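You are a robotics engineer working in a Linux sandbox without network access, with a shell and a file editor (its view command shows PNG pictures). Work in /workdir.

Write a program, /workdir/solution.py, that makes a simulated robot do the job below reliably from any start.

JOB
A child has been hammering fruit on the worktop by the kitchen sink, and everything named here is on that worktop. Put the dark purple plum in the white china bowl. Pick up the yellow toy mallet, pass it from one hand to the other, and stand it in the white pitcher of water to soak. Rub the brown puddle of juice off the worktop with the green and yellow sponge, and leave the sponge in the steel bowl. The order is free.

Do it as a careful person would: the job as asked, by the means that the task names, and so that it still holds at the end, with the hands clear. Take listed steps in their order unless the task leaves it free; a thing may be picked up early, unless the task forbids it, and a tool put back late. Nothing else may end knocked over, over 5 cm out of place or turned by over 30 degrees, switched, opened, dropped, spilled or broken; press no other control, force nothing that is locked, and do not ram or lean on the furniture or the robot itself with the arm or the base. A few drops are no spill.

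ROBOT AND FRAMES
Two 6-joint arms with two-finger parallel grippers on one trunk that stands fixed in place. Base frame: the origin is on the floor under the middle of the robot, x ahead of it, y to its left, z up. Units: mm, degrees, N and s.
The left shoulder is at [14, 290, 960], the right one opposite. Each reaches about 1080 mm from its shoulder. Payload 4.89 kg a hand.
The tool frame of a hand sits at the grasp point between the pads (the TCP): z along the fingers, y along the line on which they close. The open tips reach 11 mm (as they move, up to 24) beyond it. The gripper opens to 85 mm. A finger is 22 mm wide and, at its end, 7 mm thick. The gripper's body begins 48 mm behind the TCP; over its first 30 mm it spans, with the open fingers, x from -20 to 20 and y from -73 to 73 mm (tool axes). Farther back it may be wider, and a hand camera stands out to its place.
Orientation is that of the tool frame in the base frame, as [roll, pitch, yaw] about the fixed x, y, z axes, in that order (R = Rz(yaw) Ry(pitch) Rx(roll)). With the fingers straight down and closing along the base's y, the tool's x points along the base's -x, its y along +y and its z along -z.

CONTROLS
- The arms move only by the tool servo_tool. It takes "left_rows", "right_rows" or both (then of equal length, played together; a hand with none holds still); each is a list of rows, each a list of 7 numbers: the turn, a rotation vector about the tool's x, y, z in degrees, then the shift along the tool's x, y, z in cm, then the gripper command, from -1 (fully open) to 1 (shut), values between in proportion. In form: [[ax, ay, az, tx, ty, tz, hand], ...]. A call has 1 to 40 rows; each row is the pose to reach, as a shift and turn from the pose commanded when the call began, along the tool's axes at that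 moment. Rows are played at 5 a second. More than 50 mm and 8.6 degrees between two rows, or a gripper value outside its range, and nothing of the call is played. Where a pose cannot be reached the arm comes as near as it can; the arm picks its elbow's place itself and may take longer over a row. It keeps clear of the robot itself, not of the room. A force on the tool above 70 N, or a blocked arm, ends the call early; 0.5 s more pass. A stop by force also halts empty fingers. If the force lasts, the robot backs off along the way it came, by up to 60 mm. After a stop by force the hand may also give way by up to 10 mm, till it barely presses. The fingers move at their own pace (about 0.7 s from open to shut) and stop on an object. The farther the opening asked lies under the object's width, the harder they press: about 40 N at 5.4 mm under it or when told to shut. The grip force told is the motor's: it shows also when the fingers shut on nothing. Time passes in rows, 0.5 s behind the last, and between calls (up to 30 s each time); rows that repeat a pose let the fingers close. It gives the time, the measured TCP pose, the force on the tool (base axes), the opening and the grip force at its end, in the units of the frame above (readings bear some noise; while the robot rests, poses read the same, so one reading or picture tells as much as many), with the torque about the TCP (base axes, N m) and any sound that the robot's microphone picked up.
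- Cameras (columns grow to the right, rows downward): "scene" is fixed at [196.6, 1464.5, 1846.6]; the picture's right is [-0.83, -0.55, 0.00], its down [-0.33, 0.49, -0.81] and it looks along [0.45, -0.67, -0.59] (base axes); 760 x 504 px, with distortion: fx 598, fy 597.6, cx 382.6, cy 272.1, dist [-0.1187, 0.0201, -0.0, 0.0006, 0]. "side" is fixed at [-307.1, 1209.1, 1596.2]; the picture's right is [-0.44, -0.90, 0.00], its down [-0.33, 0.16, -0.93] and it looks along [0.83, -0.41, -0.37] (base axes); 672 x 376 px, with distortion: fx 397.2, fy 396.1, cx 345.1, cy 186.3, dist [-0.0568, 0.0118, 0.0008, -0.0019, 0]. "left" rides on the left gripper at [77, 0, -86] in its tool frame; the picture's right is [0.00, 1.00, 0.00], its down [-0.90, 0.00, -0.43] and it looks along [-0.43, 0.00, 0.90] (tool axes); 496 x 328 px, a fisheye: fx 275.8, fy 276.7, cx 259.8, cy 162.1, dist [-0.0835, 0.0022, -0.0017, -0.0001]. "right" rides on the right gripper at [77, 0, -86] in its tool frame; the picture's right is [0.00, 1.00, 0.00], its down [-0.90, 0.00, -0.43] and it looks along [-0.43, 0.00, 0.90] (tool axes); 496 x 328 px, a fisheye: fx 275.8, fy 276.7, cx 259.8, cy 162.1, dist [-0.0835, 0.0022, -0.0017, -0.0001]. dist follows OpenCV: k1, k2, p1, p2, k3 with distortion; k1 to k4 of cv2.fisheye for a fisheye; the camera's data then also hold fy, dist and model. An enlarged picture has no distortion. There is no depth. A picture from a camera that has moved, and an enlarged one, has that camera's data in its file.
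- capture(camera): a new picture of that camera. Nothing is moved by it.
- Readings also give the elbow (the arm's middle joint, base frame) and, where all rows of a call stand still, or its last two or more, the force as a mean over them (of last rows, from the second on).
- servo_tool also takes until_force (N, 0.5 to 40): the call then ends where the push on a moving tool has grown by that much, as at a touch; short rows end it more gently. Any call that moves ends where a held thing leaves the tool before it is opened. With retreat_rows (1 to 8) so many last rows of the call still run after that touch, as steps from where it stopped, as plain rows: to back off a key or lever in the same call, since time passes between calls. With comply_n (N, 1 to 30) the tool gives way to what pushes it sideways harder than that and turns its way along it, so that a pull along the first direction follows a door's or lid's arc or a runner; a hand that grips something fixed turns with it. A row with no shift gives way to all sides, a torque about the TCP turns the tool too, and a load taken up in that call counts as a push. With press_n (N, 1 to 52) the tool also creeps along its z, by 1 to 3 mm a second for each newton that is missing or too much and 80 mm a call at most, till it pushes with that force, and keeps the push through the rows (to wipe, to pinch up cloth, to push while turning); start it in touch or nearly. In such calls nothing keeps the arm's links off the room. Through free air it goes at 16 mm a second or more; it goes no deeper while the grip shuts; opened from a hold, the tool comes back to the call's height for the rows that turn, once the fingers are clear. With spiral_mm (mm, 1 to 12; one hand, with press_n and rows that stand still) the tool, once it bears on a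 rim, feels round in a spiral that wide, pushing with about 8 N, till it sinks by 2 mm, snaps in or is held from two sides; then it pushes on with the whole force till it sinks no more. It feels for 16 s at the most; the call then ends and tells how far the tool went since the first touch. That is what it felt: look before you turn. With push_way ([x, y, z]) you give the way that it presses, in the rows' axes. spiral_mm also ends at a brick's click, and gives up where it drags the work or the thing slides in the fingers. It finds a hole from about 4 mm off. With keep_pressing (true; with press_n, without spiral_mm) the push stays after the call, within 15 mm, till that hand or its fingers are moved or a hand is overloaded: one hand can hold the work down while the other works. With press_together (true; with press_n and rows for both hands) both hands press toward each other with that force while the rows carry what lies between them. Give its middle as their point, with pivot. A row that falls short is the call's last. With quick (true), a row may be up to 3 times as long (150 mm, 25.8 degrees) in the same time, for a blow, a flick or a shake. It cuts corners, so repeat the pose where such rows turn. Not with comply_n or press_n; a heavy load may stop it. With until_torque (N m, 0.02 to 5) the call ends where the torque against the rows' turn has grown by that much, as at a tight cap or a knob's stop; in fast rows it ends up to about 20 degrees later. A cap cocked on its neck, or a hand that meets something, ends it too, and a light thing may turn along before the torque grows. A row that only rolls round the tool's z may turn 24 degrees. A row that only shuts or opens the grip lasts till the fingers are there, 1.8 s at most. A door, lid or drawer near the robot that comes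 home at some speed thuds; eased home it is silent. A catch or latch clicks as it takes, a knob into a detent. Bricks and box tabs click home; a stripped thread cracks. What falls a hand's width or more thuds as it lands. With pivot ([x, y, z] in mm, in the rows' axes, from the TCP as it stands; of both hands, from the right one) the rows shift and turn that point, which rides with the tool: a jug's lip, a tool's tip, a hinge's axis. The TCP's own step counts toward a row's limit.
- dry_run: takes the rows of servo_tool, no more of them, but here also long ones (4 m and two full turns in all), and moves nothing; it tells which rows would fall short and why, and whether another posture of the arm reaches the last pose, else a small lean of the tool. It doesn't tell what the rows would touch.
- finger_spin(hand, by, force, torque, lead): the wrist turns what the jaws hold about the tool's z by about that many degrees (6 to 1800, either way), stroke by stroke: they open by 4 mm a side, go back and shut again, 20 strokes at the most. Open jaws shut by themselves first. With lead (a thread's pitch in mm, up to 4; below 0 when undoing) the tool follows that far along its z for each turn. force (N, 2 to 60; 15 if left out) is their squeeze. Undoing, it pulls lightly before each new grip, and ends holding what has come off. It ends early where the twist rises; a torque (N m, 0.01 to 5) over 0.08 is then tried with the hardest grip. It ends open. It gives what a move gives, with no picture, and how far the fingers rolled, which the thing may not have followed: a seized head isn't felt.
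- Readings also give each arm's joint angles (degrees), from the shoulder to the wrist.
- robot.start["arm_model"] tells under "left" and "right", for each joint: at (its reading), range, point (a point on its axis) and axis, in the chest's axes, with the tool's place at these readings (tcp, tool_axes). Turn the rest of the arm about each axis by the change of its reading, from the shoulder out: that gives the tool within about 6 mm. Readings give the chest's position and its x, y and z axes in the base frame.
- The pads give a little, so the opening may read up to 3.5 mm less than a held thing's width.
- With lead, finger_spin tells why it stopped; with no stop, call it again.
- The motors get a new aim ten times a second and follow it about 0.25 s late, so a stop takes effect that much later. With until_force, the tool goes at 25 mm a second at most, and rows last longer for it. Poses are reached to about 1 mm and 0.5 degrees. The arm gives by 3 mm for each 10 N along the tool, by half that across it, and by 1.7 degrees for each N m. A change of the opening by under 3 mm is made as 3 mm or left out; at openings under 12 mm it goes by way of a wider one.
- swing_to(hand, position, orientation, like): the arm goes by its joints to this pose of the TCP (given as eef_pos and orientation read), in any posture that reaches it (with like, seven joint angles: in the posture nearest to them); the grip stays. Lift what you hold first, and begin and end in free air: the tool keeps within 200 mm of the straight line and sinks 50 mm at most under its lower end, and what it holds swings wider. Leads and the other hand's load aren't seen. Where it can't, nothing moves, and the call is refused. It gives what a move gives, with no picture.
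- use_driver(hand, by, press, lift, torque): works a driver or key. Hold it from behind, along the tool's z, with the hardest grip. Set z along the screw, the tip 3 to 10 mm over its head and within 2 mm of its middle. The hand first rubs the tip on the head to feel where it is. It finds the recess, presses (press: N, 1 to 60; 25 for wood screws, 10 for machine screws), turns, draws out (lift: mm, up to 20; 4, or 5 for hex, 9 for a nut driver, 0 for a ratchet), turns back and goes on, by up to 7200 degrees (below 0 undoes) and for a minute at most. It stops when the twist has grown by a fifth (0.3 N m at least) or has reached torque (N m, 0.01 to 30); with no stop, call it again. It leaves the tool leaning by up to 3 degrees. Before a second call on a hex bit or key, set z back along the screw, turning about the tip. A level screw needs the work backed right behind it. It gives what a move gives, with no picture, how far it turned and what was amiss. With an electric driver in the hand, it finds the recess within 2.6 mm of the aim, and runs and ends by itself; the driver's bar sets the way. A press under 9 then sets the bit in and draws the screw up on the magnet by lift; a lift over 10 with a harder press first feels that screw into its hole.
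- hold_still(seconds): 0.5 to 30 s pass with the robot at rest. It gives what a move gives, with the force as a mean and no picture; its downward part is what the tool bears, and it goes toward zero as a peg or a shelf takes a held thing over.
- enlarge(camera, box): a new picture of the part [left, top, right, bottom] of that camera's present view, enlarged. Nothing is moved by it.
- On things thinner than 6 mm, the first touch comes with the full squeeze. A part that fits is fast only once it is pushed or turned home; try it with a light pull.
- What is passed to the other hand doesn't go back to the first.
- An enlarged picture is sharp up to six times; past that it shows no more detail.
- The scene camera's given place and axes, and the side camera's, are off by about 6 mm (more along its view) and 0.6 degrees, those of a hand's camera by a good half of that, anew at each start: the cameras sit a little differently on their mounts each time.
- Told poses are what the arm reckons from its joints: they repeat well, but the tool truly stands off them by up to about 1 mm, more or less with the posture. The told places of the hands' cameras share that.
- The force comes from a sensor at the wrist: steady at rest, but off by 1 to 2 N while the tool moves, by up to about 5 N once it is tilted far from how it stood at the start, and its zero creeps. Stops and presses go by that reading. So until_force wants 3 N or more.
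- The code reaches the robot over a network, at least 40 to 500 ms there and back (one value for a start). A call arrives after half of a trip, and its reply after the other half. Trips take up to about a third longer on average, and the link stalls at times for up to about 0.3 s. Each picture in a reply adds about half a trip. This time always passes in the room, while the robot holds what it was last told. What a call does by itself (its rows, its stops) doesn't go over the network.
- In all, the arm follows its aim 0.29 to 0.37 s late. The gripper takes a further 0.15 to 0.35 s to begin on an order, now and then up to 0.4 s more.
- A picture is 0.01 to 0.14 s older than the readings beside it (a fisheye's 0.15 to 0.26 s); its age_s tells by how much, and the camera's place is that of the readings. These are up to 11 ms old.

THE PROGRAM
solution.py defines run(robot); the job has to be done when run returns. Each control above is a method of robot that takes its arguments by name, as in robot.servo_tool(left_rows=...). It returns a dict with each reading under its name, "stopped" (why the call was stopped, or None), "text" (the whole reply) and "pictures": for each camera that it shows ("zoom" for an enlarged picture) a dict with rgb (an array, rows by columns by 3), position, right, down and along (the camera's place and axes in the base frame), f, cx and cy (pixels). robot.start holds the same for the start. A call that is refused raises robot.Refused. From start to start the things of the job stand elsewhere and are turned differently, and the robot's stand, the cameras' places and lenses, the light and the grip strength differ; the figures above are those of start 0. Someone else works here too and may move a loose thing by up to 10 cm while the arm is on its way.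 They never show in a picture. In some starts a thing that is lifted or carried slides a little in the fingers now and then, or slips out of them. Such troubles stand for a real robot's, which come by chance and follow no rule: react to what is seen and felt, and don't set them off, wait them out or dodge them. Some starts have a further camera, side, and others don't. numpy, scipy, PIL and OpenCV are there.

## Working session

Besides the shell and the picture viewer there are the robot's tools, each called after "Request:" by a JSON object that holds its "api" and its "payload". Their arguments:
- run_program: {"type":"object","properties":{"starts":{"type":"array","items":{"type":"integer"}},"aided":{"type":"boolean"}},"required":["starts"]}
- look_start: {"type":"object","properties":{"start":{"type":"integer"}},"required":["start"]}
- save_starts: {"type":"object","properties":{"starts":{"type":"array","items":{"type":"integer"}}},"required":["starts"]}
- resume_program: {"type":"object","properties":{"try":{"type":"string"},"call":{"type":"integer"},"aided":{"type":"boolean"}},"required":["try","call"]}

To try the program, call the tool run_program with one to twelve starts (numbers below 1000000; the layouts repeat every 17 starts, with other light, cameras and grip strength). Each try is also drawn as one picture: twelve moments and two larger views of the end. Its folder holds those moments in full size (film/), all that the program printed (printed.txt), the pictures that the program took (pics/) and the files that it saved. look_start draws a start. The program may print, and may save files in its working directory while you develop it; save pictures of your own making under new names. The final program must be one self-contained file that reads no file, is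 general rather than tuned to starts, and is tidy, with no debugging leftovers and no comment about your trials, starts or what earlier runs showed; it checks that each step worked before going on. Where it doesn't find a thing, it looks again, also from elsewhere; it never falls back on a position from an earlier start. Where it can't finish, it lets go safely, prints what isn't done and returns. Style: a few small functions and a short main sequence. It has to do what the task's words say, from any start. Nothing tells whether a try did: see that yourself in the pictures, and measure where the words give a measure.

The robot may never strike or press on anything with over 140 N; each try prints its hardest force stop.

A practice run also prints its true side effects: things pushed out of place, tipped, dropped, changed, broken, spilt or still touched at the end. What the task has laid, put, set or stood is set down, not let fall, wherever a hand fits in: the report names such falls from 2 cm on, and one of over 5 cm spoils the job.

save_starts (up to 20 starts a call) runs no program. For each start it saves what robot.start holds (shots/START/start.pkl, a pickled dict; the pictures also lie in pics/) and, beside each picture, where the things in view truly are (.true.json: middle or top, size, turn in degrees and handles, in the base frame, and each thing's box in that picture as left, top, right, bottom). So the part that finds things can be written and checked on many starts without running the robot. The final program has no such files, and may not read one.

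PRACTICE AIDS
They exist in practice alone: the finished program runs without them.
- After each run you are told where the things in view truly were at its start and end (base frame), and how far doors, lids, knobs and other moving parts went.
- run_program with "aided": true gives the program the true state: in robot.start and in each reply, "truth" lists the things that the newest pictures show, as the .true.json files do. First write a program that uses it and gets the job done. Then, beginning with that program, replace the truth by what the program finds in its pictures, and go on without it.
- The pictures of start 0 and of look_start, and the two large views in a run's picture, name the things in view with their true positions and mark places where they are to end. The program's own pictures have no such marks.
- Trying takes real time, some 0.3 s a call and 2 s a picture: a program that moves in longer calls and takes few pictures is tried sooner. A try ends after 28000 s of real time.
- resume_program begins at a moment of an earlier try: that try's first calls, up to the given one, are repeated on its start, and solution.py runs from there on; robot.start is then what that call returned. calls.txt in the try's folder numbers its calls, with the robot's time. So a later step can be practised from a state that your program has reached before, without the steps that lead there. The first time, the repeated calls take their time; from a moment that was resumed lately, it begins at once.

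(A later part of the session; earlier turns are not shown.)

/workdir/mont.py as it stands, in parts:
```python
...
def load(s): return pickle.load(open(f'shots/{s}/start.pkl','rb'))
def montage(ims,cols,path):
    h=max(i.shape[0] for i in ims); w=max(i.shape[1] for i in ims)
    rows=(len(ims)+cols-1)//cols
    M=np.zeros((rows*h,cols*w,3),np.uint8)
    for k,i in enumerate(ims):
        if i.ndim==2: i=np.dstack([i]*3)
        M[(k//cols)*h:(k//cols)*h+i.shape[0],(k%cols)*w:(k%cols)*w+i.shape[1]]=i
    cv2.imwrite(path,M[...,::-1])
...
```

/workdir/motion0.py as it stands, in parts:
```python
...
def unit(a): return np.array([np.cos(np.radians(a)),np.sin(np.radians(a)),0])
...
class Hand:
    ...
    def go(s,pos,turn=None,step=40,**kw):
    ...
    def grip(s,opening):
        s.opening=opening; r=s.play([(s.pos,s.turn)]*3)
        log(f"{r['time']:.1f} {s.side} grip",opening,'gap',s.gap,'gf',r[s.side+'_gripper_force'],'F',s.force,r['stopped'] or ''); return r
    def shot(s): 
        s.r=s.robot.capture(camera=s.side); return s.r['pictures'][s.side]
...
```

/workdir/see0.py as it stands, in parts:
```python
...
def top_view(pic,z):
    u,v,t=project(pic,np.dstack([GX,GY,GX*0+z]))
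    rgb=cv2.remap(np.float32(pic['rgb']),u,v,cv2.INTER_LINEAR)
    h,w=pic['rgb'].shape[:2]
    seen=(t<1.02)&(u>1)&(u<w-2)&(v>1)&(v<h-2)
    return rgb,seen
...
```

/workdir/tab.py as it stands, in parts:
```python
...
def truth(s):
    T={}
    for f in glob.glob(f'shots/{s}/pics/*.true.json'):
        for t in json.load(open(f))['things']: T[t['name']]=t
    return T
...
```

```bash
cd /workdir && cat main2.py && cat geo.py mont.py tab.py t2.py && ls runs shots v
```

```text
np.set_printoptions(precision=1,suppress=True,linewidth=200)
def run(robot):
    L,R=Hand(robot,'left'),Hand(robot,'right')
    T={t['name']:t for t in robot.start['truth']}
    out={}
    def snap(h,tag):
        p=h.shot(); T.update({t['name']:t for t in h.r['truth']}); out[tag]=(p,dict(T)); pickle.dump(out,open('out.pkl','wb'))
        log('  snap',tag,{t['name'][-6:]:(t['centre'],t.get('tilt')) for t in h.r['truth'] if t['name'] in watch}); return p
    C=lambda n: np.array(T[n]['centre'])
    def home(h):
        s=1 if h is L else -1
        h.go([480,260*s,1060],[0,0,0]); h.go([480,260*s,1310],[-20,4.7,-1.7] if h is L else [15,4.8,1.3])
    def down(h): h.go([*h.pos[:2],1060])
    def reach(h,p,yaw,**kw): return h.go(p,[yaw,*lean_for(h.side,p)],**kw)
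    watch=['plum','sugar bowl']
    home(L);home(R); pl=snap(L,'Lover'); pr=snap(R,'Rover')
    juice=see_juice(pl)[0]
    down(L); b=C('sugar bowl')[:2]; L.go([*b,1040],[0,0,0])
    for op in(44,48,52,58):
        L.grip(op); L.go([*b,910]); L.go([*b,858],until_force=3); L.grip(25); L.go([*b,930])
    L.go([*b,1040]); L.opening=70
    L.go([*C('plum')[:2],1040]); L.go([*C('plum')[:2],900])
    L.go([*C('plum')[:2],854],until_force=6); L.grip(38)
    L.go([*L.pos[:2],960]); L.go([*b,960]); snap(L,'bowl')
    L.go([*b,885],until_force=3); snap(L,'inbowl'); L.grip(47); L.go([*b,1040]); L.opening=85; snap(L,'plumdone'); home(L)
    # sponge
    watch=['sponge']
    c,a,_,_=see_sponge(pr); yaw=(a+45)%180-45; g=C('sponge')[:2]; down(R)
    reach(R,[*g,1040],yaw); reach(R,[*g,900],yaw); reach(R,[*g,849],yaw,until_force=6); R.grip(48); reach(R,[*g,1050],yaw); snap(R,'sponge_up')
    j=juice.mean(0)
    R.go([*j,1050],[0,0,0]); R.go([*j,870]); R.go([*j,840],until_force=3); R.grip(85); R.go([*j,1050]); home(R); snap(R,'staged')
    down(L); L.go([*j,1040],[0,0,0]); snap(L,'sponge2_hi'); L.go([*C('sponge')[:2],900]); L.go([*C('sponge')[:2],851],until_force=6); L.grip(45)
    lo,hi=juice.min(0)+[40,20],juice.max(0)-[40,20]
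    for rep in range(2):
        pts=[]; cur=L.pos[:2]
        for w in([lo[0],lo[1]],[lo[0],hi[1]],[j[0],hi[1]],[j[0],lo[1]],[hi[0],lo[1]],[hi[0],hi[1]],j):
            n=int(np.linalg.norm(w-cur)/15)+1; pts+=[cur+(w-cur)*k/n for k in range(1,n+1)]; cur=np.array(w)
        r=L.play([(np.array([*p,L.pos[2]]),np.zeros(3)) for p in pts[:40]],press_n=6); log('wipe',len(pts),L.pos,L.force,L.gap,r['stopped'])
        snap(R,'wiping%d'%rep); snap(L,'Lwiping%d'%rep)
        L.go([*L.pos[:2],960]); L.go([560,200,1000]); snap(R,'wiped%d'%rep); snap(L,'Lwiped%d'%rep)
        if rep==0: L.go([*j,960]); L.go([*j,870]); L.go([*j,840],until_force=3)
    b=C('steel bowl')[:2]; yaw=heading(b-BASE['left']); L.go([*L.pos[:2],1050])
    reach(L,[*b,1040],yaw); snap(L,'steel_hi'); snap(R,'Rsteel'); reach(L,[*b,930],yaw); reach(L,[*b,855],yaw,until_force=3); snap(L,'steel_in'); L.grip(70); reach(L,[*b,1040],yaw); L.opening=85; snap(L,'spongedone'); home(L)
    # mallet
    watch=['toy mallet']
    head,way,_,_=see_mallet(snap(R,'Rover2')); down(R)
    for hz in(1040,1040):
        g=head-110*way; az=heading(g-BASE['right'])-11; yaw=np.clip(wrap(heading(way)-180,az),az-170,az+170)
        R.go([*g,hz],[yaw,0,0]); head,way,_,_=see_mallet(snap(R,'mallet_hi'))
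    R.opening=60; R.go([*g,890]); R.go([*g,847],until_force=6); R.grip(0); R.go([*g,1040]); snap(R,'mallet_up'); log(robot.hold_still(seconds=1)['right_ft_torque'])
    aim=lambda az,t:[az,*(t*unit(az)[:2])]
    R.go([600,-150,1040],aim(30,0)); snap(R,'mallet_turned'); R.go([600,-100,1020],aim(30,90)); snap(R,'mallet_offer')
    m=R.pos+14*R.rot.apply([0,0,1]); g=m+[0,0,140]; az=-45
    L.go([*(g-250*unit(az))[:2],1230],aim(az,55)); snap(L,'Loffer')
    t=aim(az,72); z=attitude(t).apply([0,0,1]); g=g-4*z
    L.go(g-z*70,t); snap(L,'Ltake'); L.go(g,until_force=6); L.grip(0); snap(L,'Lhold'); R.grip(70); R.go(R.pos-130*unit(30)); R.opening=85; snap(R,'Ralone')
    p=T['white pitcher']; ax=C('white pitcher')+25*unit(p['yaw']); az=heading(ax[:2]-BASE['left']); d=unit(az)
    L.go([*L.pos[:2],1295]); L.go([*ax[:2],1295],aim(az,72))
    e=unit(az+90); t=aim(az+90,35); cam=ax-270*e; cam[2]=1170; R.go([520,-260,1080],aim(30,35)); R.go(cam-attitude(t).apply([77,0,-86]),t); snap(R,'Rins')
    L.go([*ax[:2],1080],until_force=4); snap(R,'Rin2'); L.grip(60); snap(R,'Rin3'); L.go(L.pos-120*L.rot.apply([0,0,1])); snap(R,'Rin4'); L.opening=85; home(L); home(R); snap(L,'Lend'); snap(R,'Rend')
import numpy as np, cv2
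def project(p, X):
    X=np.asarray(X,float); d=X-np.asarray(p['position'])
    x,y,z=d@np.asarray(p['right']),d@np.asarray(p['down']),d@np.asarray(p['along'])
    k=p.get('dist'); 
    if p.get('model')=='fisheye':
        r=np.hypot(x,y)+1e-9; t=np.arctan2(r,z); s=t*(1+k[0]*t**2+k[1]*t**4+k[2]*t**6+k[3]*t**8)/r
        a,b=x*s,y*s
    else:
        a,b=x/z,y/z
        if k is not None:
            r2=a*a+b*b; s=1+k[0]*r2+k[1]*r2**2+k[4]*r2**3
            a,b=a*s+2*k[2]*a*b+k[3]*(r2+2*a*a), b*s+k[2]*(r2+2*b*b)+2*k[3]*a*b
    return np.stack([p['cx']+p['f']*a,p['cy']+p.get('fy',p['f'])*b],-1)
def ray(p,uv):
    uv=np.asarray(uv,float).reshape(-1,1,2)
    K=np.array([[p['f'],0,p['cx']],[0,p.get('fy',p['f']),p['cy']],[0,0,1]])
    if p.get('model')=='fisheye': n=cv2.fisheye.undistortPoints(uv,K,np.array(p['dist'],float))
    else: n=cv2.undistortPoints(uv,K,np.array(p.get('dist',[0,0,0,0,0]),float))
    n=n.reshape(-1,2)
    d=n[:,:1]*p['right']+n[:,1:]*p['down']+np.asarray(p['along'])
    return d/np.linalg.norm(d,axis=1,keepdims=True)
def tri(obs):
    A=np.zeros((3,3));b=np.zeros(3)
    for p,uv in obs:
        d=ray(p,uv)[0];M=np.eye(3)-np.outer(d,d);A+=M;b+=M@p['position']
    X=np.linalg.solve(A,b)
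    return X.round(0),[np.round(project(p,X)-uv,1) for p,uv in obs]
def onz(p,uv,z):
    d=ray(p,uv);o=np.asarray(p['position']);return o+d*((z-o[2])/d[:,2:])
import pickle,sys,cv2,numpy as np
def load(s): return pickle.load(open(f'shots/{s}/start.pkl','rb'))
def montage(ims,cols,path):
    h=max(i.shape[0] for i in ims); w=max(i.shape[1] for i in ims)
    rows=(len(ims)+cols-1)//cols
    M=np.zeros((rows*h,cols*w,3),np.uint8)
    for k,i in enumerate(ims):
        if i.ndim==2: i=np.dstack([i]*3)
        M[(k//cols)*h:(k//cols)*h+i.shape[0],(k%cols)*w:(k%cols)*w+i.shape[1]]=i
    cv2.imwrite(path,M[...,::-1])
if __name__=='__main__':
    for cam,cols in (('scene',3),('left',4),('right',4)):
        ims=[]
        for s in range(17):
            im=load(s)['pictures'][cam]['rgb'].copy()
            cv2.putText(im,str(s),(5,25),0,0.9,(255,255,0),2)
            ims.append(im)
        if cam=='scene':
            montage(ims[:9],3,'v/scene_a.png'); montage(ims[9:],3,'v/scene_b.png')
        else: montage(ims[:16],cols,f'v/{cam}.png')
import json,glob,pickle,sys
import numpy as np
def truth(s):
    T={}
    for f in glob.glob(f'shots/{s}/pics/*.true.json'):
        for t in json.load(open(f))['things']: T[t['name']]=t
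    return T
if __name__=='__main__':
  for s in map(int,sys.argv[1:]):
    d=pickle.load(open(f'shots/{s}/start.pkl','rb'))
    T=truth(s)
    print('---',s,d['left_eef_pos'],d['right_eef_pos'],list(d['pictures']),d['chest position'], d['pictures']['scene']['position'], d['pictures']['left']['rgb'].shape,d['pictures']['left']['f'],d['pictures']['left'].get('model'))
    for n,t in sorted(T.items()):
        print('  ',n,t['centre'],t.get('size'),t.get('yaw'),t.get('tilt'),t.get('foot_top_z'),t.get('corners',''))
from see0 import *; from mont import *; import glob
np.set_printoptions(precision=1,suppress=True,linewidth=200)
def axis(t):
    c=np.array(t['centre'][:2]);a=np.radians(t['yaw'])
    return c+(25*np.array([np.cos(a),np.sin(a)]) if 'pitcher' in t['name'] else 0)
for f in sorted(glob.glob('runs/00[56]_*/out.pkl')):
    out=pickle.load(open(f,'rb')); T0=out['Lover'][1]; T=out['mallet'][1]; print(f,[n for n in T0 if T0[n]['centre']!=T[n]['centre']])
    P={k:v[0] for k,v in out.items()}
    l=''
    for n,z,r in(('sugar bowl',906,61),('white pitcher',990,60),('steel bowl',891,78)):
        c=axis(T[n]);near=np.hypot(GX-c[0],GY-c[1])<20
        S=sum(cv2.GaussianBlur(ring_score(P[t],z,r),(0,0),1) for t in('Lover','Rover'))/2
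        i=np.argmax(S*near); l+=f' | {n}: {S.flat[i]:.2f} ({GX.flat[i]-c[0]:.0f},{GY.flat[i]-c[1]:.0f}) o{(S*~near).max():.2f}'
    print(l)
    e=lambda v,c: None if v is None else v-np.array(c[:2])
    print('  plum',[e(see_plum(P[t]),T['plum']['centre']) for t in('Lover','plum_hi','Rover')])
    sp=[see_sponge(P[t]) for t in('Rover','sponge')]; print('  sponge',[s and (e(s[0],T['sponge']['centre']),np.array(s[1:])) for s in sp])
    a=np.radians(T['toy mallet']['yaw']+90);hd=np.array(T['toy mallet']['centre'][:2])+147*np.array([np.cos(a),np.sin(a)])
    print('  mallet',[m and (m[0]-hd,round(np.degrees(np.arctan2(m[1][1],m[1][0])-a)%360,1),round(m[2])) for m in[see_mallet(P[t]) for t in('Rover','mallet')]])
    print('  juice',[[(b.min(0),b.max(0)) for b in see_juice(P[t])] for t in('Lover','watch')])
runs:
003_start1
004_start0
004_start2
004_start3
004_start4
004_start5
004_start6
004_start7
004_start8
005_start2
006_start10
006_start14
006_start16
006_start4
006_start6
006_start8
007_start2
008_start2

shots:
0
1
10
1000
107
11
12
123456
13
14
15
16
17
18
19
2
3
37
4
5
5003
55
6
7
77777
8
9

v:
a.png
left.png
right.png
scene_a.png
scene_b.png
```

```bash
cd /workdir && ls runs/008_start2 runs/008_start2/film | head -60; cat runs/008_start2/log.txt | cut -c1-230 | tail -50
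```

```text
runs/008_start2:
calls.txt
film
film.png
log.txt
out.pkl
pics
printed.txt
solution.py

runs/008_start2/film:
00_0s.png
01_19s.png
02_39s.png
03_64s.png
04_83s.png
05_103s.png
06_126s.png
07_149s.png
08_177s.png
09_225s.png
10_267s.png
11_310s.png
194.7 left go [890. 180. 855.] [-16.   0.  -0.] -> [890.  180.3 873.5] [-16.2   0.1   0.1] F [0.3 0.3 1.7] T [-0.04, 0.04, -0.01] gap 47.2 q [7.2, 59.3, 0.0, 39.7, 99.1, 90.1, -9.0] stopped in row 4 (left hand): the force on the t
  snap steel_in {'sponge': ([891.0, 180.0, 855.0], None)}
196.8 left grip 70 gap 70.3 gf 0.1 F [0.3 0.3 0.7] 
199.4 left go [ 890.  180. 1040.] [-16.   4.  -1.] -> [ 889.4  179.5 1040.1] [-16.2   3.7  -0.9] F [-0.1  0.2  0.3] T [-0.01, -0.02, -0.01] gap 70.0 q [7.2, 56.1, 0.0, 22.4, 82.3, 89.6, -9.1] 
  snap spongedone {'sponge': ([891.0, 180.0, 858.0], None)}
204.4 left go [ 480.  260. 1060.] [0. 0. 0.] -> [ 480.2  260.5 1057.8] [-0.1  0.4  0.1] F [0.8 0.3 0.5] T [-0.05, 0.09, -0.02] gap 85.1 q [3.5, -7.6, 0.0, 109.6, 102.5, 90.1, 3.4] 
207.8 left go [ 480.  260. 1310.] [-20.   5.  -2.] -> [ 481.2  261.3 1310.1] [-20.1   4.4  -1.8] F [0.4 0.  0.2] T [0.0, 0.06, -0.02] gap 85.1 q [2.5, -6.6, 0.0, 72.3, 70.2, 88.4, -17.6] 
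  snap Rover2 {'mallet': ([644.0, -266.0, 832.0], 0)}
211.6 right go [ 480. -260. 1060.] [15.  5.  1.] -> [ 479.6 -259.8 1059.7] [15.2  4.8  1.2] F [-0.6 -0.5  0.1] T [0.08, -0.07, 0.01] gap 85.1 q [3.0, -10.1, 0.0, 112.8, 107.5, 89.1, -12.1] 
217.6 right go [ 638. -235. 1040.] [-89.   0.   0.] -> [ 637.9 -235.  1040. ] [-88.8   0.   -0.2] F [-0.5 -0.2 -0.2] T [0.02, -0.06, 0.0] gap 85.1 q [5.1, 15.0, 0.0, 88.0, 103.1, 90.2, 93.9] 
  snap mallet_hi {'mallet': ([644.0, -266.0, 832.0], 0)}
219.4 right go [ 633. -237. 1040.] [-89.   0.   0.] -> [ 632.8 -236.5 1039.9] [-89.3  -0.1   0.3] F [-0.2  0.  -0.3] T [0.02, -0.01, -0.01] gap 85.1 q [4.8, 14.3, 0.0, 89.0, 103.1, 89.7, 94.1] 
  snap mallet_hi {'mallet': ([644.0, -266.0, 832.0], 0)}
222.2 right go [ 633. -237.  890.] [-89.  -0.   0.] -> [ 633.3 -237.2  890.2] [-89.3  -0.1   0.2] F [-0.1 -0.2 -0.6] T [0.03, 0.0, 0.01] gap 60.4 q [4.7, 22.5, 0.0, 101.7, 124.1, 89.7, 94.0] 
225.1 right go [ 633. -237.  847.] [-89.  -0.   0.] -> [ 633.2 -236.7  846.9] [-89.3  -0.1   0.2] F [ 0.  -0.2  0. ] T [0.03, 0.0, 0.02] gap 60.4 q [4.8, 26.1, 0.0, 104.0, 130.0, 89.7, 94.1] 
227.3 right grip 0 gap 24.1 gf 21.1 F [-0.2 -0.1 -0.1] 
230.1 right go [ 633. -237. 1040.] [-89.  -0.   0.] -> [ 632.7 -236.6 1040. ] [-89.3  -0.1   0.2] F [-0.3  0.  -1.6] T [0.0, -0.04, -0.01] gap 24.1 q [4.8, 14.3, 0.0, 88.9, 103.1, 89.8, 94.1] 
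  snap mallet_up {'mallet': ([642.0, -266.0, 1025.0], 0)}
[0.01, -0.04, -0.02]
239.0 right go [ 600. -150. 1040.] [30.  0.  0.] -> [ 600.  -150.  1039.7] [29.9 -0.   0.1] F [-0.5 -0.1 -1.2] T [0.03, -0.08, 0.0] gap 23.8 q [13.7, 14.6, 0.0, 88.6, 103.2, 89.9, -16.2] 
  snap mallet_turned {'mallet': ([621.0, -127.0, 1025.0], 0)}
244.7 right go [ 600. -100. 1020.] [30. 78. 45.] -> [ 599.6 -100.2 1020.4] [30.6 77.6 45.3] F [-2.1 -2.1  2.8] T [-0.29, 0.43, 0.05] gap 23.8 q [10.6, 37.1, 0.0, 127.4, 254.4, 70.3, -0.3] 
  snap mallet_offer {'mallet': ([608.0, -85.0, 1050.0], 90)}
248.8 left go [ 435.   84. 1230.] [-45.  39. -39.] -> [ 434.6   83.4 1230.2] [-44.8  38.9 -38.6] F [0.7 0.5 0.3] T [-0.03, 0.16, -0.17] gap 85.1 q [14.2, -24.5, 0.0, 122.5, 148.7, 65.4, -18.7] 
  snap Loffer {'mallet': ([608.0, -85.0, 1050.0], 90)}
252.0 left go [ 562.  -43. 1183.] [-45.  51. -51.] -> [ 562.5  -44.  1184.4] [-44.8  51.2 -51. ] F [ 0.8 -0.6 -0.4] T [0.0, 0.05, -0.11] gap 85.1 q [24.4, 10.0, 0.0, 113.4, 194.6, 70.5, -6.4] 
  snap Ltake {'mallet': ([608.0, -85.0, 1050.0], 90)}
256.3 left go [ 609.  -90. 1162.] [-45.  51. -51.] -> [ 608.8  -90.9 1162.3] [-44.8  51.2 -51. ] F [ 0.6  0.  -0.5] T [-0.05, 0.02, -0.13] gap 85.1 q [27.1, 19.9, 0.0, 104.0, 195.5, 73.1, -5.5] 
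258.5 left grip 0 gap 23.8 gf 21.4 F [ 0.9 -0.5 -0.5] 
  snap Lhold {'mallet': ([607.0, -85.0, 1050.0], 91)}
261.0 right grip 70 gap 70.0 gf 0.1 F [-2.1 -2.2  3.9] 
264.2 right go [ 487. -166. 1020.] [30. 78. 45.] -> [ 487.6 -164.5 1019.4] [30.4 77.7 45.2] F [-1.7 -1.7  3.8] T [-0.31, 0.48, 0.04] gap 70.0 q [-0.1, 34.2, 0.0, 148.9, 272.8, 59.7, -0.3] 
  snap Ralone {'mallet': ([607.0, -85.0, 1049.0], 90)}
267.0 left go [ 609.  -91. 1295.] [-45.  51. -51.] -> [ 608.5  -91.  1294.5] [-44.8  51.3 -51.1] F [ 0.8 -0.4 -1.6] T [-0.08, 0.0, -0.12] gap 23.8 q [27.2, 12.4, 0.0, 92.6, 176.6, 73.1, -5.5] 
270.4 left go [ 853.  -22. 1295.] [-29.  63. -35.] -> [ 853.4  -22.2 1295.8] [-29.5  62.7 -35.3] F [ 0.3 -0.6 -0.4] T [0.05, 0.09, -0.02] gap 23.8 q [17.7, 34.8, 0.0, 60.0, 166.4, 78.9, -3.8] 
275.0 right go [ 520. -260. 1080.] [30. 30. 17.] -> [ 520.  -260.9 1080.4] [30.3 30.2 17.7] F [-0.6 -2.4  0.8] T [0.21, 0.0, 0.12] gap 84.8 q [-7.7, -18.0, 0.0, 128.0, 139.0, 69.3, -32.6] 
278.6 right go [ 776. -160. 1144.] [61. 17. 31.] -> [ 775.8 -160.9 1143.9] [60.4 17.5 30.4] F [ 0.  -1.5  0.7] T [0.07, 0.02, 0.04] gap 84.8 q [0.4, 22.6, 0.0, 73.7, 115.9, 60.3, -54.8] 
  snap Rins {'mallet': ([850.0, -17.0, 1184.0], 90)}
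287.9 left go [ 853.  -22. 1080.] [-30.  63. -35.] -> [ 852.8  -22.1 1103. ] [-29.5  62.7 -35.3] F [ 0.9 -0.8  0.9] T [0.08, 0.16, -0.03] gap 23.8 q [17.7, 42.8, 0.0, 75.9, 190.3, 78.9, -3.8] stopped in row 8 (left hand): the forc
  snap Rin2 {'mallet': ([849.0, -17.0, 991.0], 90)}
290.1 left grip 60 gap 60.7 gf 0.1 F [ 0.8 -0.6  0.5] 
  snap Rin3 {'mallet': ([860.0, -84.0, 1024.0], 120)}
292.6 left go [ 753.   34. 1140.] [-30.  63. -35.] -> [ 753.6   33.1 1140.6] [-29.5  62.7 -35.3] F [ 0.9 -1.1 -0.2] T [0.02, 0.05, 0.0] gap 60.7 q [15.3, 26.7, 0.0, 97.3, 195.4, 76.7, -4.6] 
  snap Rin4 {'mallet': ([860.0, -84.0, 1024.0], 120)}
297.7 left go [ 480.  260. 1060.] [0. 0. 0.] -> [ 479.5  259.9 1059.9] [-0.1  0.4 -0.1] F [ 0.7 -0.3  0.3] T [0.04, 0.1, 0.0] gap 85.1 q [3.5, -7.7, 0.0, 109.5, 102.2, 89.9, 3.4] 
301.1 left go [ 480.  260. 1310.] [-20.   5.  -2.] -> [ 481.9  259.8 1310. ] [-19.8   4.4  -1.5] F [ 0.3 -0.1 -0.2] T [0.01, 0.05, 0.0] gap 85.1 q [2.8, -6.3, 0.0, 72.0, 70.1, 88.7, -16.9] 
305.6 right go [ 480. -260. 1060.] [0. 0. 0.] -> [ 480.1 -260.3 1060.1] [0.1 0.1 0. ] F [-0.3 -0.2 -0.5] T [0.04, -0.03, -0.01] gap 84.8 q [3.5, -7.5, 0.0, 109.2, 101.8, 90.0, 3.4] 
308.8 right go [ 480. -260. 1310.] [15.  5.  1.] -> [ 479.9 -259.9 1309.8] [14.9  4.8  1.2] F [-0.8 -0.8 -0.9] T [0.12, -0.13, -0.02] gap 84.8 q [3.0, -6.8, 0.0, 72.6, 70.7, 89.1, -11.9] 
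  snap Lend {'mallet': ([860.0, -84.0, 1024.0], 120)}
  snap Rend {'mallet': ([860.0, -84.0, 1024.0], 120)}
```

View /workdir/start0/pics/000_scene.png

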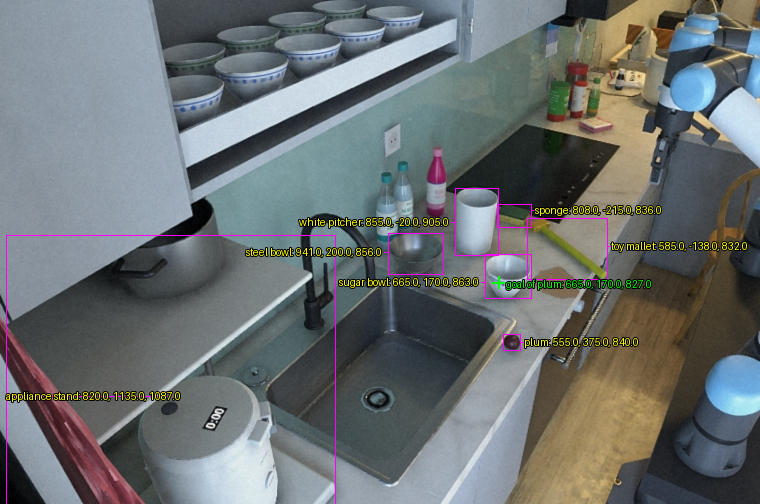

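```bash
cd /workdir && python3 -c "
import pickle,cv2,numpy as np
from mont import montage
o=pickle.load(open('runs/008_start2/out.pkl','rb'))
print(list(o))
ims=[cv2.resize(o[t][0]['rgb'],None,fx=1.3,fy=1.3) for t in('Rins','Rin2','Rin3','Rin4','Lend','Rend')]
montage(ims,2,'v/a.png')
for t in ('Rin2','Rin3','Rend'):
  print(o[t][1]['toy mallet'], o[t][1]['white pitcher'])
"
```

```text
['Lover', 'Rover', 'bowl', 'inbowl', 'plumdone', 'sponge_up', 'staged', 'sponge2_hi', 'wiping0', 'Lwiping0', 'wiped0', 'Lwiped0', 'wiping1', 'Lwiping1', 'wiped1', 'Lwiped1', 'steel_hi', 'Rsteel', 'steel_in', 'spongedone', 'Rover2', 'mallet_hi', 'mallet_up', 'mallet_turned', 'mallet_offer', 'Loffer', 'Ltake', 'Lhold', 'Ralone', 'Rins', 'Rin2', 'Rin3', 'Rin4', 'Lend', 'Rend']
{'name': 'toy mallet', 'centre': [849.0, -17.0, 991.0], 'size': [70.0, 331.0, 26.0], 'yaw': 136.0, 'tilt': 90, 'foot_top_z': [824.0, 1159.0]} {'name': 'white pitcher', 'centre': [828.0, -22.0, 905.0], 'size': [168.0, 118.0, 170.0], 'yaw': 0.0, 'tilt': 0, 'foot_top_z': [820.0, 990.0]}
{'name': 'toy mallet', 'centre': [860.0, -84.0, 1024.0], 'size': [70.0, 331.0, 26.0], 'yaw': 161.0, 'tilt': 120, 'foot_top_z': [872.0, 1176.0]} {'name': 'white pitcher', 'centre': [828.0, -24.0, 905.0], 'size': [168.0, 118.0, 170.0], 'yaw': 1.0, 'tilt': 0, 'foot_top_z': [820.0, 990.0]}
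{'name': 'toy mallet', 'centre': [860.0, -84.0, 1024.0], 'size': [70.0, 331.0, 26.0], 'yaw': 161.0, 'tilt': 120, 'foot_top_z': [872.0, 1176.0]} {'name': 'white pitcher', 'centre': [828.0, -24.0, 905.0], 'size': [168.0, 118.0, 170.0], 'yaw': 1.0, 'tilt': 0, 'foot_top_z': [820.0, 990.0]}
```

View /workdir/v/a.png

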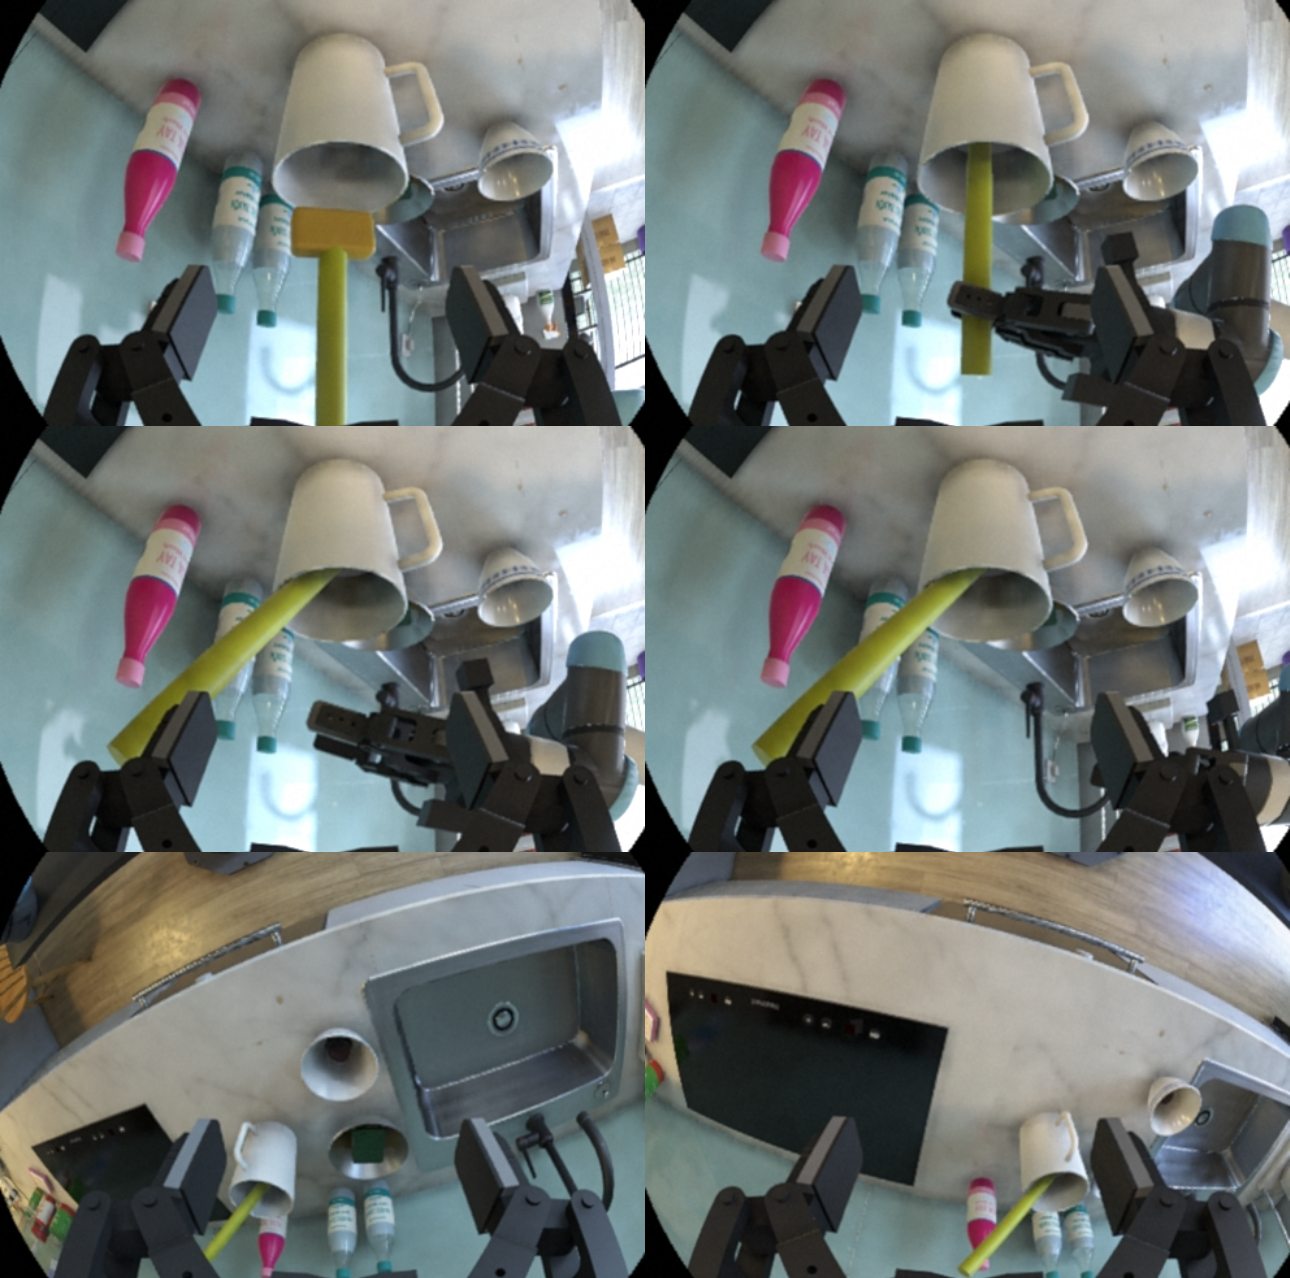

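```bash
cd /workdir && tail -32 runs/008_start2/calls.txt | cut -c1-160; python3 -c "
import pickle,cv2,numpy as np
from mont import montage
from see0 import *
o=pickle.load(open('runs/008_start2/out.pkl','rb'))
ims=[]
for t in ('Lover','Rover','wiped0','Lwiped0','wiped1','Lend'):
    rgb,seen=top_view(o[t][0],820)
    sub=rgb[10:170,270:470]
    ims.append(cv2.resize(np.uint8(sub),None,fx=2.2,fy=2.2,interpolation=cv2.INTER_CUBIC))
montage(ims,3,'v/a.png')
"
```

```text
105 232.2 s hold_still
106 239.0 s servo_tool
107 239.2 s capture
108 244.7 s servo_tool
109 244.9 s capture
110 248.8 s servo_tool
111 249.1 s capture
112 252.0 s servo_tool
113 252.2 s capture
114 256.3 s servo_tool
115 258.5 s servo_tool
116 258.7 s capture
117 261.0 s servo_tool
118 264.2 s servo_tool
119 264.5 s capture
120 267.0 s servo_tool
121 270.4 s servo_tool
122 275.0 s servo_tool
123 278.6 s servo_tool
124 278.9 s capture
125 287.9 s servo_tool
126 288.1 s capture
127 290.1 s servo_tool
128 290.3 s capture
129 292.6 s servo_tool
130 292.8 s capture
131 297.7 s servo_tool
132 301.1 s servo_tool
133 305.6 s servo_tool
134 308.8 s servo_tool
135 309.0 s capture
136 309.3 s capture
```

View /workdir/v/a.png

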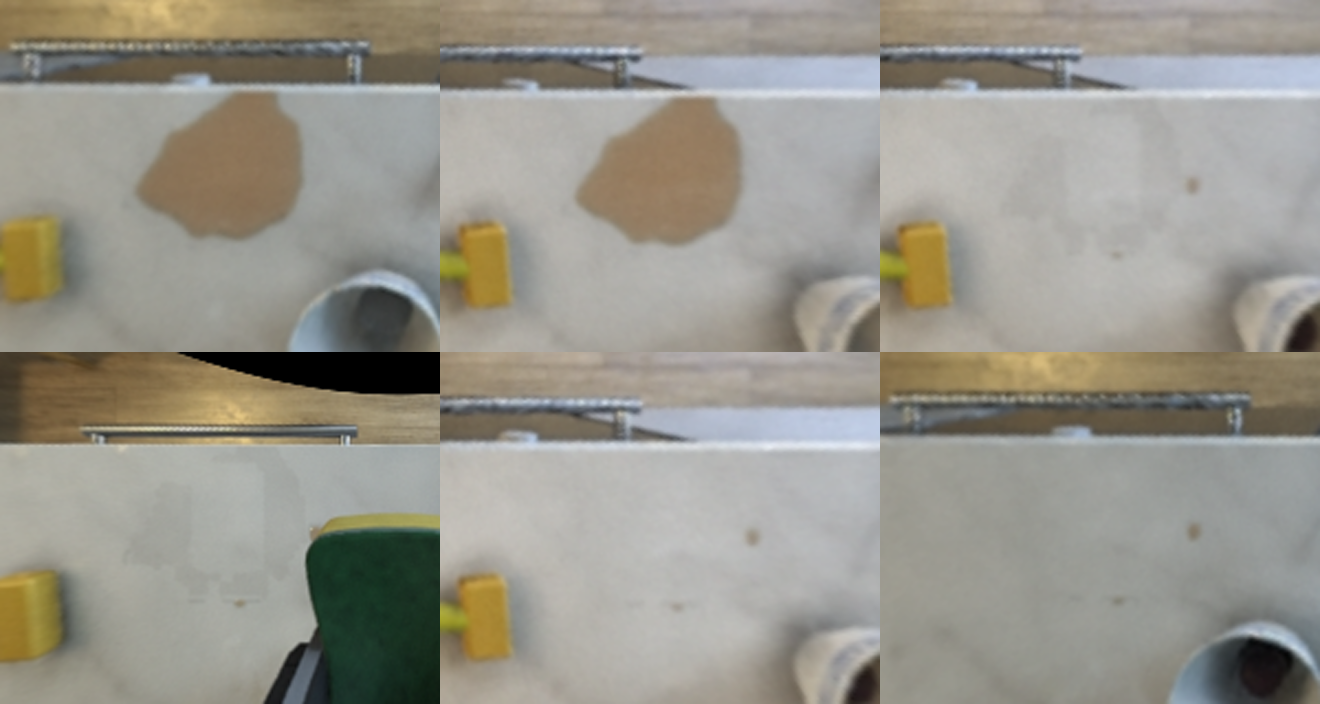

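```bash
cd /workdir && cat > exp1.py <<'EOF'
np.set_printoptions(precision=1,suppress=True,linewidth=200)
def run(robot):
    L,R=Hand(robot,'left'),Hand(robot,'right'); L.opening=0
    out={}
    def snap(h,tag):
        p=h.shot(); out[tag]=(p,None); pickle.dump(out,open('out.pkl','wb'))
        print(tag,[(t['centre'],t.get('tilt'),t.get('yaw'),t.get('foot_top_z')) for t in h.r['truth'] if t['name'] in('toy mallet','white pitcher')])
    R.go(R.pos-80*unit(61)+[0,0,30])
    ax=L.pos.copy(); t=L.turn.copy(); az=t[0]
    for z in(1295,1250,1220,1190,1160,1130,1110):
        L.go([*ax[:2],z],step=15); print(z,robot.hold_still(seconds=1)['left_ft_force'])
    snap(R,'bottom')
    head=np.array([*ax[:2],1110-260.]); aim=lambda az,t:[az,*(t*unit(az)[:2])]
    for th in(7,14,19):
        a=np.radians(th); L.go(head+[0,0,8]+260*(np.cos(a)*np.array([0,0,1])-np.sin(a)*unit(az))+(3+th/4)*unit(az),aim(az,72+th),step=15); print(th,L.pos,L.force)
        snap(R,'lean%d'%th)
    L.grip(34); snap(R,'open')
    L.go(L.pos-40*unit(az),step=10); snap(R,'back1')
    L.grip(70); L.go(L.pos-120*unit(az),step=15); snap(R,'back2'); robot.hold_still(seconds=5); snap(R,'rest')
EOF
cat motion0.py exp1.py > solution.py
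```

```text
(no output)
```

Request:
{"api": "resume_program", "payload": {"try": "008_start2", "call": 123, "aided": true}}

```text
start 2: the program ran to its end; ended at 330 s after 31 calls; force stops 0; side effects: none; picture: runs/009_start2/film.png
truly, at the start (base frame, mm): plum middle [537.0, 299.0, 840.0], turned -157.0 degrees; sugar bowl middle [681.0, 192.0, 863.0], turned 0.0 degrees; toy mallet middle [644.0, -266.0, 832.0], turned 5.0 degrees; white pitcher middle [828.0, -22.0, 905.0], turned 0.0 degrees; appliance stand middle [820.0, 1135.0, 1087.0], turned -90.0 degrees; sponge middle [943.0, -193.0, 836.0]; steel bowl middle [890.0, 180.0, 856.0], turned -90.0 degrees
truly, at the end (base frame, mm): plum middle [682.0, 192.0, 844.0], turned -149.0 degrees; sugar bowl middle [681.0, 192.0, 863.0], turned 0.0 degrees; toy mallet middle [795.0, 22.0, 1020.0], turned 84.0 degrees; white pitcher middle [828.0, -22.0, 905.0], turned 0.0 degrees; appliance stand middle [820.0, 1135.0, 1087.0], turned -90.0 degrees; sponge middle [891.0, 180.0, 858.0]; steel bowl middle [890.0, 180.0, 856.0], turned -90.0 degrees; hob left ring key middle [710.0, -400.0, 825.0], slid to -0.0 (shut 0.0, open 2.0); hand wash bottle middle [1050.0, -110.0, 940.0], turned -103.0 degrees; hob left minus key middle [710.0, -500.0, 825.0], slid to -0.0 (shut 0.0, open 2.0)
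truly, parts that move: hob left ring key slides from 0 (shut) to 2 (open) mm: -0 at the start, -0 to -0 on the way, -0 at the end; hob left minus key slides from 0 (shut) to 2 (open) mm: -0 at the start, -0 to -0 on the way, -0 at the end; dishwasher program dial turns from 0 (shut) to 240 (open) degrees: 0 at the start, 0 to 0 on the way, 0 at the end; hob left plus key slides from 0 (shut) to 2 (open) mm: -0 at the start, -0 to -0 on the way, -0 at the end; sink cupboard right door turns from 0 (shut) to 100 (open) degrees: 0 at the start, 0 to 0 on the way, 0 at the end; dishwasher door turns from 0 (shut) to 88 (open) degrees: -0 at the start, -0 to -0 on the way, -0 at the end; tap lever turns from 0 (shut) to 40 (open) degrees: 0 at the start, 0 to 0 on the way, 0 at the end; tap spout turns from 0 (shut) to 60 (open) degrees: 0 at the start, 0 to 0 on the way, 0 at the end
1295 [0.6, -1.0, -1.1]
1250 [0.3, -0.7, -0.3]
1220 [0.7, -0.8, -0.4]
1190 [0.2, -0.6, -0.1]
1160 [0.7, -0.5, -0.2]
1130 [0.8, -0.7, 0.5]
1110 [0.8, -0.7, 0.8]
bottom [([850.0, -17.0, 998.0], 90, 136.0, [831.0, 1166.0]), ([828.0, -22.0, 905.0], 0, 0.0, [820.0, 990.0])]
7 [ 830.1   -8.8 1115.6] [ 0.8 -1.1  0. ]
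lean7 [([838.0, -11.0, 1004.0], 92, 136.0, [835.0, 1173.0]), ([828.0, -22.0, 905.0], 0, 0.0, [820.0, 990.0])]
14 [ 804.1    5.3 1110.6] [ 0.8 -0.8 -0.1]
lean14 [([823.0, -3.0, 1000.0], 93, 135.0, [831.0, 1169.0]), ([828.0, -22.0, 905.0], 0, 0.0, [820.0, 990.0])]
19 [ 786.4   15.9 1103.9] [ 0.6 -1.  -0.5]
lean19 [([813.0, 3.0, 996.0], 94, 135.0, [828.0, 1163.0]), ([828.0, -22.0, 905.0], 0, 0.0, [820.0, 990.0])]
open [([805.0, 19.0, 1018.0], 115, 94.0, [861.0, 1175.0]), ([828.0, -22.0, 905.0], 0, 0.0, [820.0, 990.0])]
back1 [([795.0, 22.0, 1020.0], 122, 84.0, [870.0, 1169.0]), ([828.0, -22.0, 905.0], 0, 0.0, [820.0, 990.0])]
back2 [([795.0, 22.0, 1020.0], 122, 84.0, [870.0, 1169.0]), ([828.0, -22.0, 905.0], 0, 0.0, [820.0, 990.0])]
rest [([795.0, 22.0, 1020.0], 122, 84.0, [870.0, 1169.0]), ([828.0, -22.0, 905.0], 0, 0.0, [820.0, 990.0])]
```

```bash
cd /workdir
head -30 runs/008_start2/log.txt | cut -c1-200 | grep -i grip; grep grip runs/008_start2/log.txt | cut -c1-100
python3 - <<'EOF'
from tab import *
np.set_printoptions(precision=0,suppress=True,linewidth=200)
def seg(p,a,b):
    t=np.clip((p-a)@(b-a)/((b-a)@(b-a)),0,1); return np.linalg.norm(a+t*(b-a)-p)
for s in range(17):
    T=truth(s); 
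    c=lambda n: np.array(T[n]['centre'][:2]) if n in T else np.array([np.nan]*2)
    off=c('appliance stand')-[820,1135]
    u=lambda a:np.array([np.cos(np.radians(a)),np.sin(np.radians(a))])
    ax=c('white pitcher')+25*u(T['white pitcher']['yaw']) if 'white pitcher' in T else c('x')
    m=T.get('toy mallet'); 
    hd=c('toy mallet')+147*u(m['yaw']+90) if m else c('x'); g=c('toy mallet')+37*u(m['yaw']+90) if m else c('x')
    print(s,'off',off,'plum',c('plum'),'bowl',c('sugar bowl'),'rel puddle',c('sugar bowl')-off-[550,38],'pit',ax,T.get('white pitcher',{}).get('yaw'),'steel',c('steel bowl'),'sp',c('sponge'),'head',hd,'g',g,'dir',m and m['yaw']+90,'| g-pit',np.linalg.norm(g-ax).round(),'sp-pit',np.linalg.norm(c('sponge')-ax).round(),'st-pit',np.linalg.norm(c('steel bowl')-ax).round(),'b-pit',np.linalg.norm(c('sugar bowl')-ax).round())
EOF
```

```text
21.4 left grip 44 gap 44.6 gf 0.0 F [-0.2  0.2  0.1] 
28.8 left grip 25 gap 25.7 gf 0.1 F [0.3 0.1 0.7] 
32.6 left grip 48 gap 48.5 gf 0.0 F [ 0.4 -0.1  0.1] 
38.8 left grip 25 gap 25.1 gf 0.1 F [0.2 0.4 0.5] 
42.4 left grip 52 gap 52.5 gf 0.0 F [0.2 0.2 0. ] 
48.0 left grip 25 gap 25.1 gf 0.1 F [0.2 0.2 0.6] 
51.8 left grip 58 gap 58.4 gf 0.0 F [ 0.5  0.  -0.4] 
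57.4 left grip 25 gap 25.1 gf 0.1 F [ 0.  -0.2  0.5] 
21.4 left grip 44 gap 44.6 gf 0.0 F [-0.2  0.2  0.1] 
28.8 left grip 25 gap 25.7 gf 0.1 F [0.3 0.1 0.7] 
32.6 left grip 48 gap 48.5 gf 0.0 F [ 0.4 -0.1  0.1] 
38.8 left grip 25 gap 25.1 gf 0.1 F [0.2 0.4 0.5] 
42.4 left grip 52 gap 52.5 gf 0.0 F [0.2 0.2 0. ] 
48.0 left grip 25 gap 25.1 gf 0.1 F [0.2 0.2 0.6] 
51.8 left grip 58 gap 58.4 gf 0.0 F [ 0.5  0.  -0.4] 
57.4 left grip 25 gap 25.1 gf 0.1 F [ 0.  -0.2  0.5] 
71.4 left grip 38 gap 40.9 gf 4.4 F [0.3 0.1 1.3] 
83.1 left grip 47 gap 46.9 gf 0.1 F [0.1 0.  0.7] 
108.6 right grip 48 gap 50.8 gf 6.0 F [-0.7 -0.2  2.9] 
123.4 right grip 85 gap 85.1 gf 0.0 F [-0.6  0.  -0.4] 
149.0 left grip 45 gap 47.5 gf 6.9 F [0.1 0.4 4.3] 
196.8 left grip 70 gap 70.3 gf 0.1 F [0.3 0.3 0.7] 
227.3 right grip 0 gap 24.1 gf 21.1 F [-0.2 -0.1 -0.1] 
258.5 left grip 0 gap 23.8 gf 21.4 F [ 0.9 -0.5 -0.5] 
261.0 right grip 70 gap 70.0 gf 0.1 F [-2.1 -2.2  3.9] 
290.1 left grip 60 gap 60.7 gf 0.1 F [ 0.8 -0.6  0.5] 
0 off [0. 0.] plum [555. 375.] bowl [665. 170.] rel puddle [115. 132.] pit [848.   4.] 107.0 steel [941. 200.] sp [ 808. -215.] head [ 716. -205.] g [ 618. -155.] dir -27.0 | g-pit 279.0 sp-pit 222.0 st-pit 217.0 b-pit 247.0
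1 off [0. 0.] plum [546. 145.] bowl [668. 176.] rel puddle [118. 138.] pit [845. -37.] -57.0 steel [934. 198.] sp [ 909. -192.] head [628. -67.] g [ 605. -175.] dir 78.0 | g-pit 277.0 sp-pit 168.0 st-pit 251.0 b-pit 277.0
2 off [0. 0.] plum [537. 299.] bowl [681. 192.] rel puddle [131. 154.] pit [853. -22.] 0.0 steel [890. 180.] sp [ 943. -193.] head [ 631. -120.] g [ 641. -229.] dir 95.0 | g-pit 297.0 sp-pit 193.0 st-pit 205.0 b-pit 275.0
3 off [  0. -50.] plum [518. 167.] bowl [698.  11.] rel puddle [148.  23.] pit [915. -61.] -15.0 steel [923. 133.] sp [ 931. -235.] head [ 739. -151.] g [ 642. -203.] dir 28.0 | g-pit 308.0 sp-pit 174.0 st-pit 195.0 b-pit 229.0
4 off [0. 0.] plum [678.  18.] bowl [680. 150.] rel puddle [130. 112.] pit [869.  -5.] 62.0 steel [849. 195.] sp [ 906. -190.] head [741. -84.] g [631. -88.] dir 2.0 | g-pit 252.0 sp-pit 189.0 st-pit 201.0 b-pit 244.0
5 off [ 50. -50.] plum [598. 283.] bowl [691. 143.] rel puddle [ 91. 155.] pit [893. -99.] -121.0 steel [981. 144.] sp [ 945. -243.] head [ 591. -161.] g [ 632. -263.] dir 112.0 | g-pit 308.0 sp-pit 153.0 st-pit 259.0 b-pit 316.0
6 off [  0. -50.] plum [647. -10.] bowl [682. 123.] rel puddle [132. 135.] pit [932. -50.] 88.0 steel [890. 130.] sp [ 914. -213.] head [ 441. -188.] g [ 549. -211.] dir 168.0 | g-pit 416.0 sp-pit 164.0 st-pit 185.0 b-pit 304.0
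7 off [ 0. 50.] plum [518. 482.] bowl [649. 244.] rel puddle [ 99. 156.] pit [865.  -2.] -25.0 steel [890. 230.] sp [ 914. -162.] head [ 742. -122.] g [ 633. -107.] dir -8.0 | g-pit 255.0 sp-pit 168.0 st-pit 233.0 b-pit 327.0
8 off [0. 0.] plum [506. 281.] bowl [675. 187.] rel puddle [125. 149.] pit [710. -17.] 162.0 steel [867. 195.] sp [ 845. -179.] head [628. -99.] g [ 575. -196.] dir 61.0 | g-pit 224.0 sp-pit 211.0 st-pit 264.0 b-pit 207.0
9 off [-50.  50.] plum [472. 462.] bowl [654. 195.] rel puddle [154. 107.] pit [835.   5.] 83.0 steel [842. 254.] sp [ 825. -165.] head [605. -73.] g [ 603. -183.] dir 89.0 | g-pit 299.0 sp-pit 170.0 st-pit 249.0 b-pit 263.0
10 off [ 0. 50.] plum [556. 370.] bowl [680. 200.] rel puddle [130. 112.] pit [886.  43.] -5.0 steel [890. 230.] sp [800. -98.] head [517. -43.] g [ 551. -148.] dir 108.0 | g-pit 386.0 sp-pit 165.0 st-pit 187.0 b-pit 259.0
11 off [0. 0.] plum [503. 303.] bowl [680. 150.] rel puddle [130. 112.] pit [904. -53.] -54.0 steel [928. 201.] sp [ 866. -197.] head [616. -50.] g [ 566. -148.] dir 63.0 | g-pit 351.0 sp-pit 149.0 st-pit 255.0 b-pit 302.0
12 off [0. 0.] plum [558. 290.] bowl [681. 197.] rel puddle [131. 159.] pit [838. -37.] -99.0 steel [890. 180.] sp [ 909. -177.] head [712. -95.] g [ 621. -156.] dir 34.0 | g-pit 248.0 sp-pit 157.0 st-pit 223.0 b-pit 282.0
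13 off [  0. -50.] plum [533. 318.] bowl [680. 100.] rel puddle [130. 112.] pit [ 887. -108.] -90.0 steel [890. 130.] sp [ 912. -262.] head [ 735. -164.] g [ 630. -195.] dir 16.0 | g-pit 272.0 sp-pit 156.0 st-pit 238.0 b-pit 293.0
14 off [ 50. -50.] plum [573. 173.] bowl [725. 146.] rel puddle [125. 158.] pit [859. -76.] 31.0 steel [907. 150.] sp [ 761. -248.] head [ 663. -232.] g [ 617. -331.] dir 65.0 | g-pit 352.0 sp-pit 198.0 st-pit 231.0 b-pit 260.0
15 off [-50.  50.] plum [469. 326.] bowl [630. 200.] rel puddle [130. 112.] pit [849.  -8.] -107.0 steel [875. 218.] sp [ 877. -165.] head [566. -99.] g [ 516. -197.] dir 63.0 | g-pit 383.0 sp-pit 160.0 st-pit 227.0 b-pit 302.0
16 off [ 50. -50.] plum [590. 253.] bowl [730. 100.] rel puddle [130. 112.] pit [902. -76.] 26.0 steel [986. 109.] sp [ 907. -227.] head [ 564. -100.] g [ 592. -206.] dir 105.0 | g-pit 336.0 sp-pit 151.0 st-pit 203.0 b-pit 246.0
```

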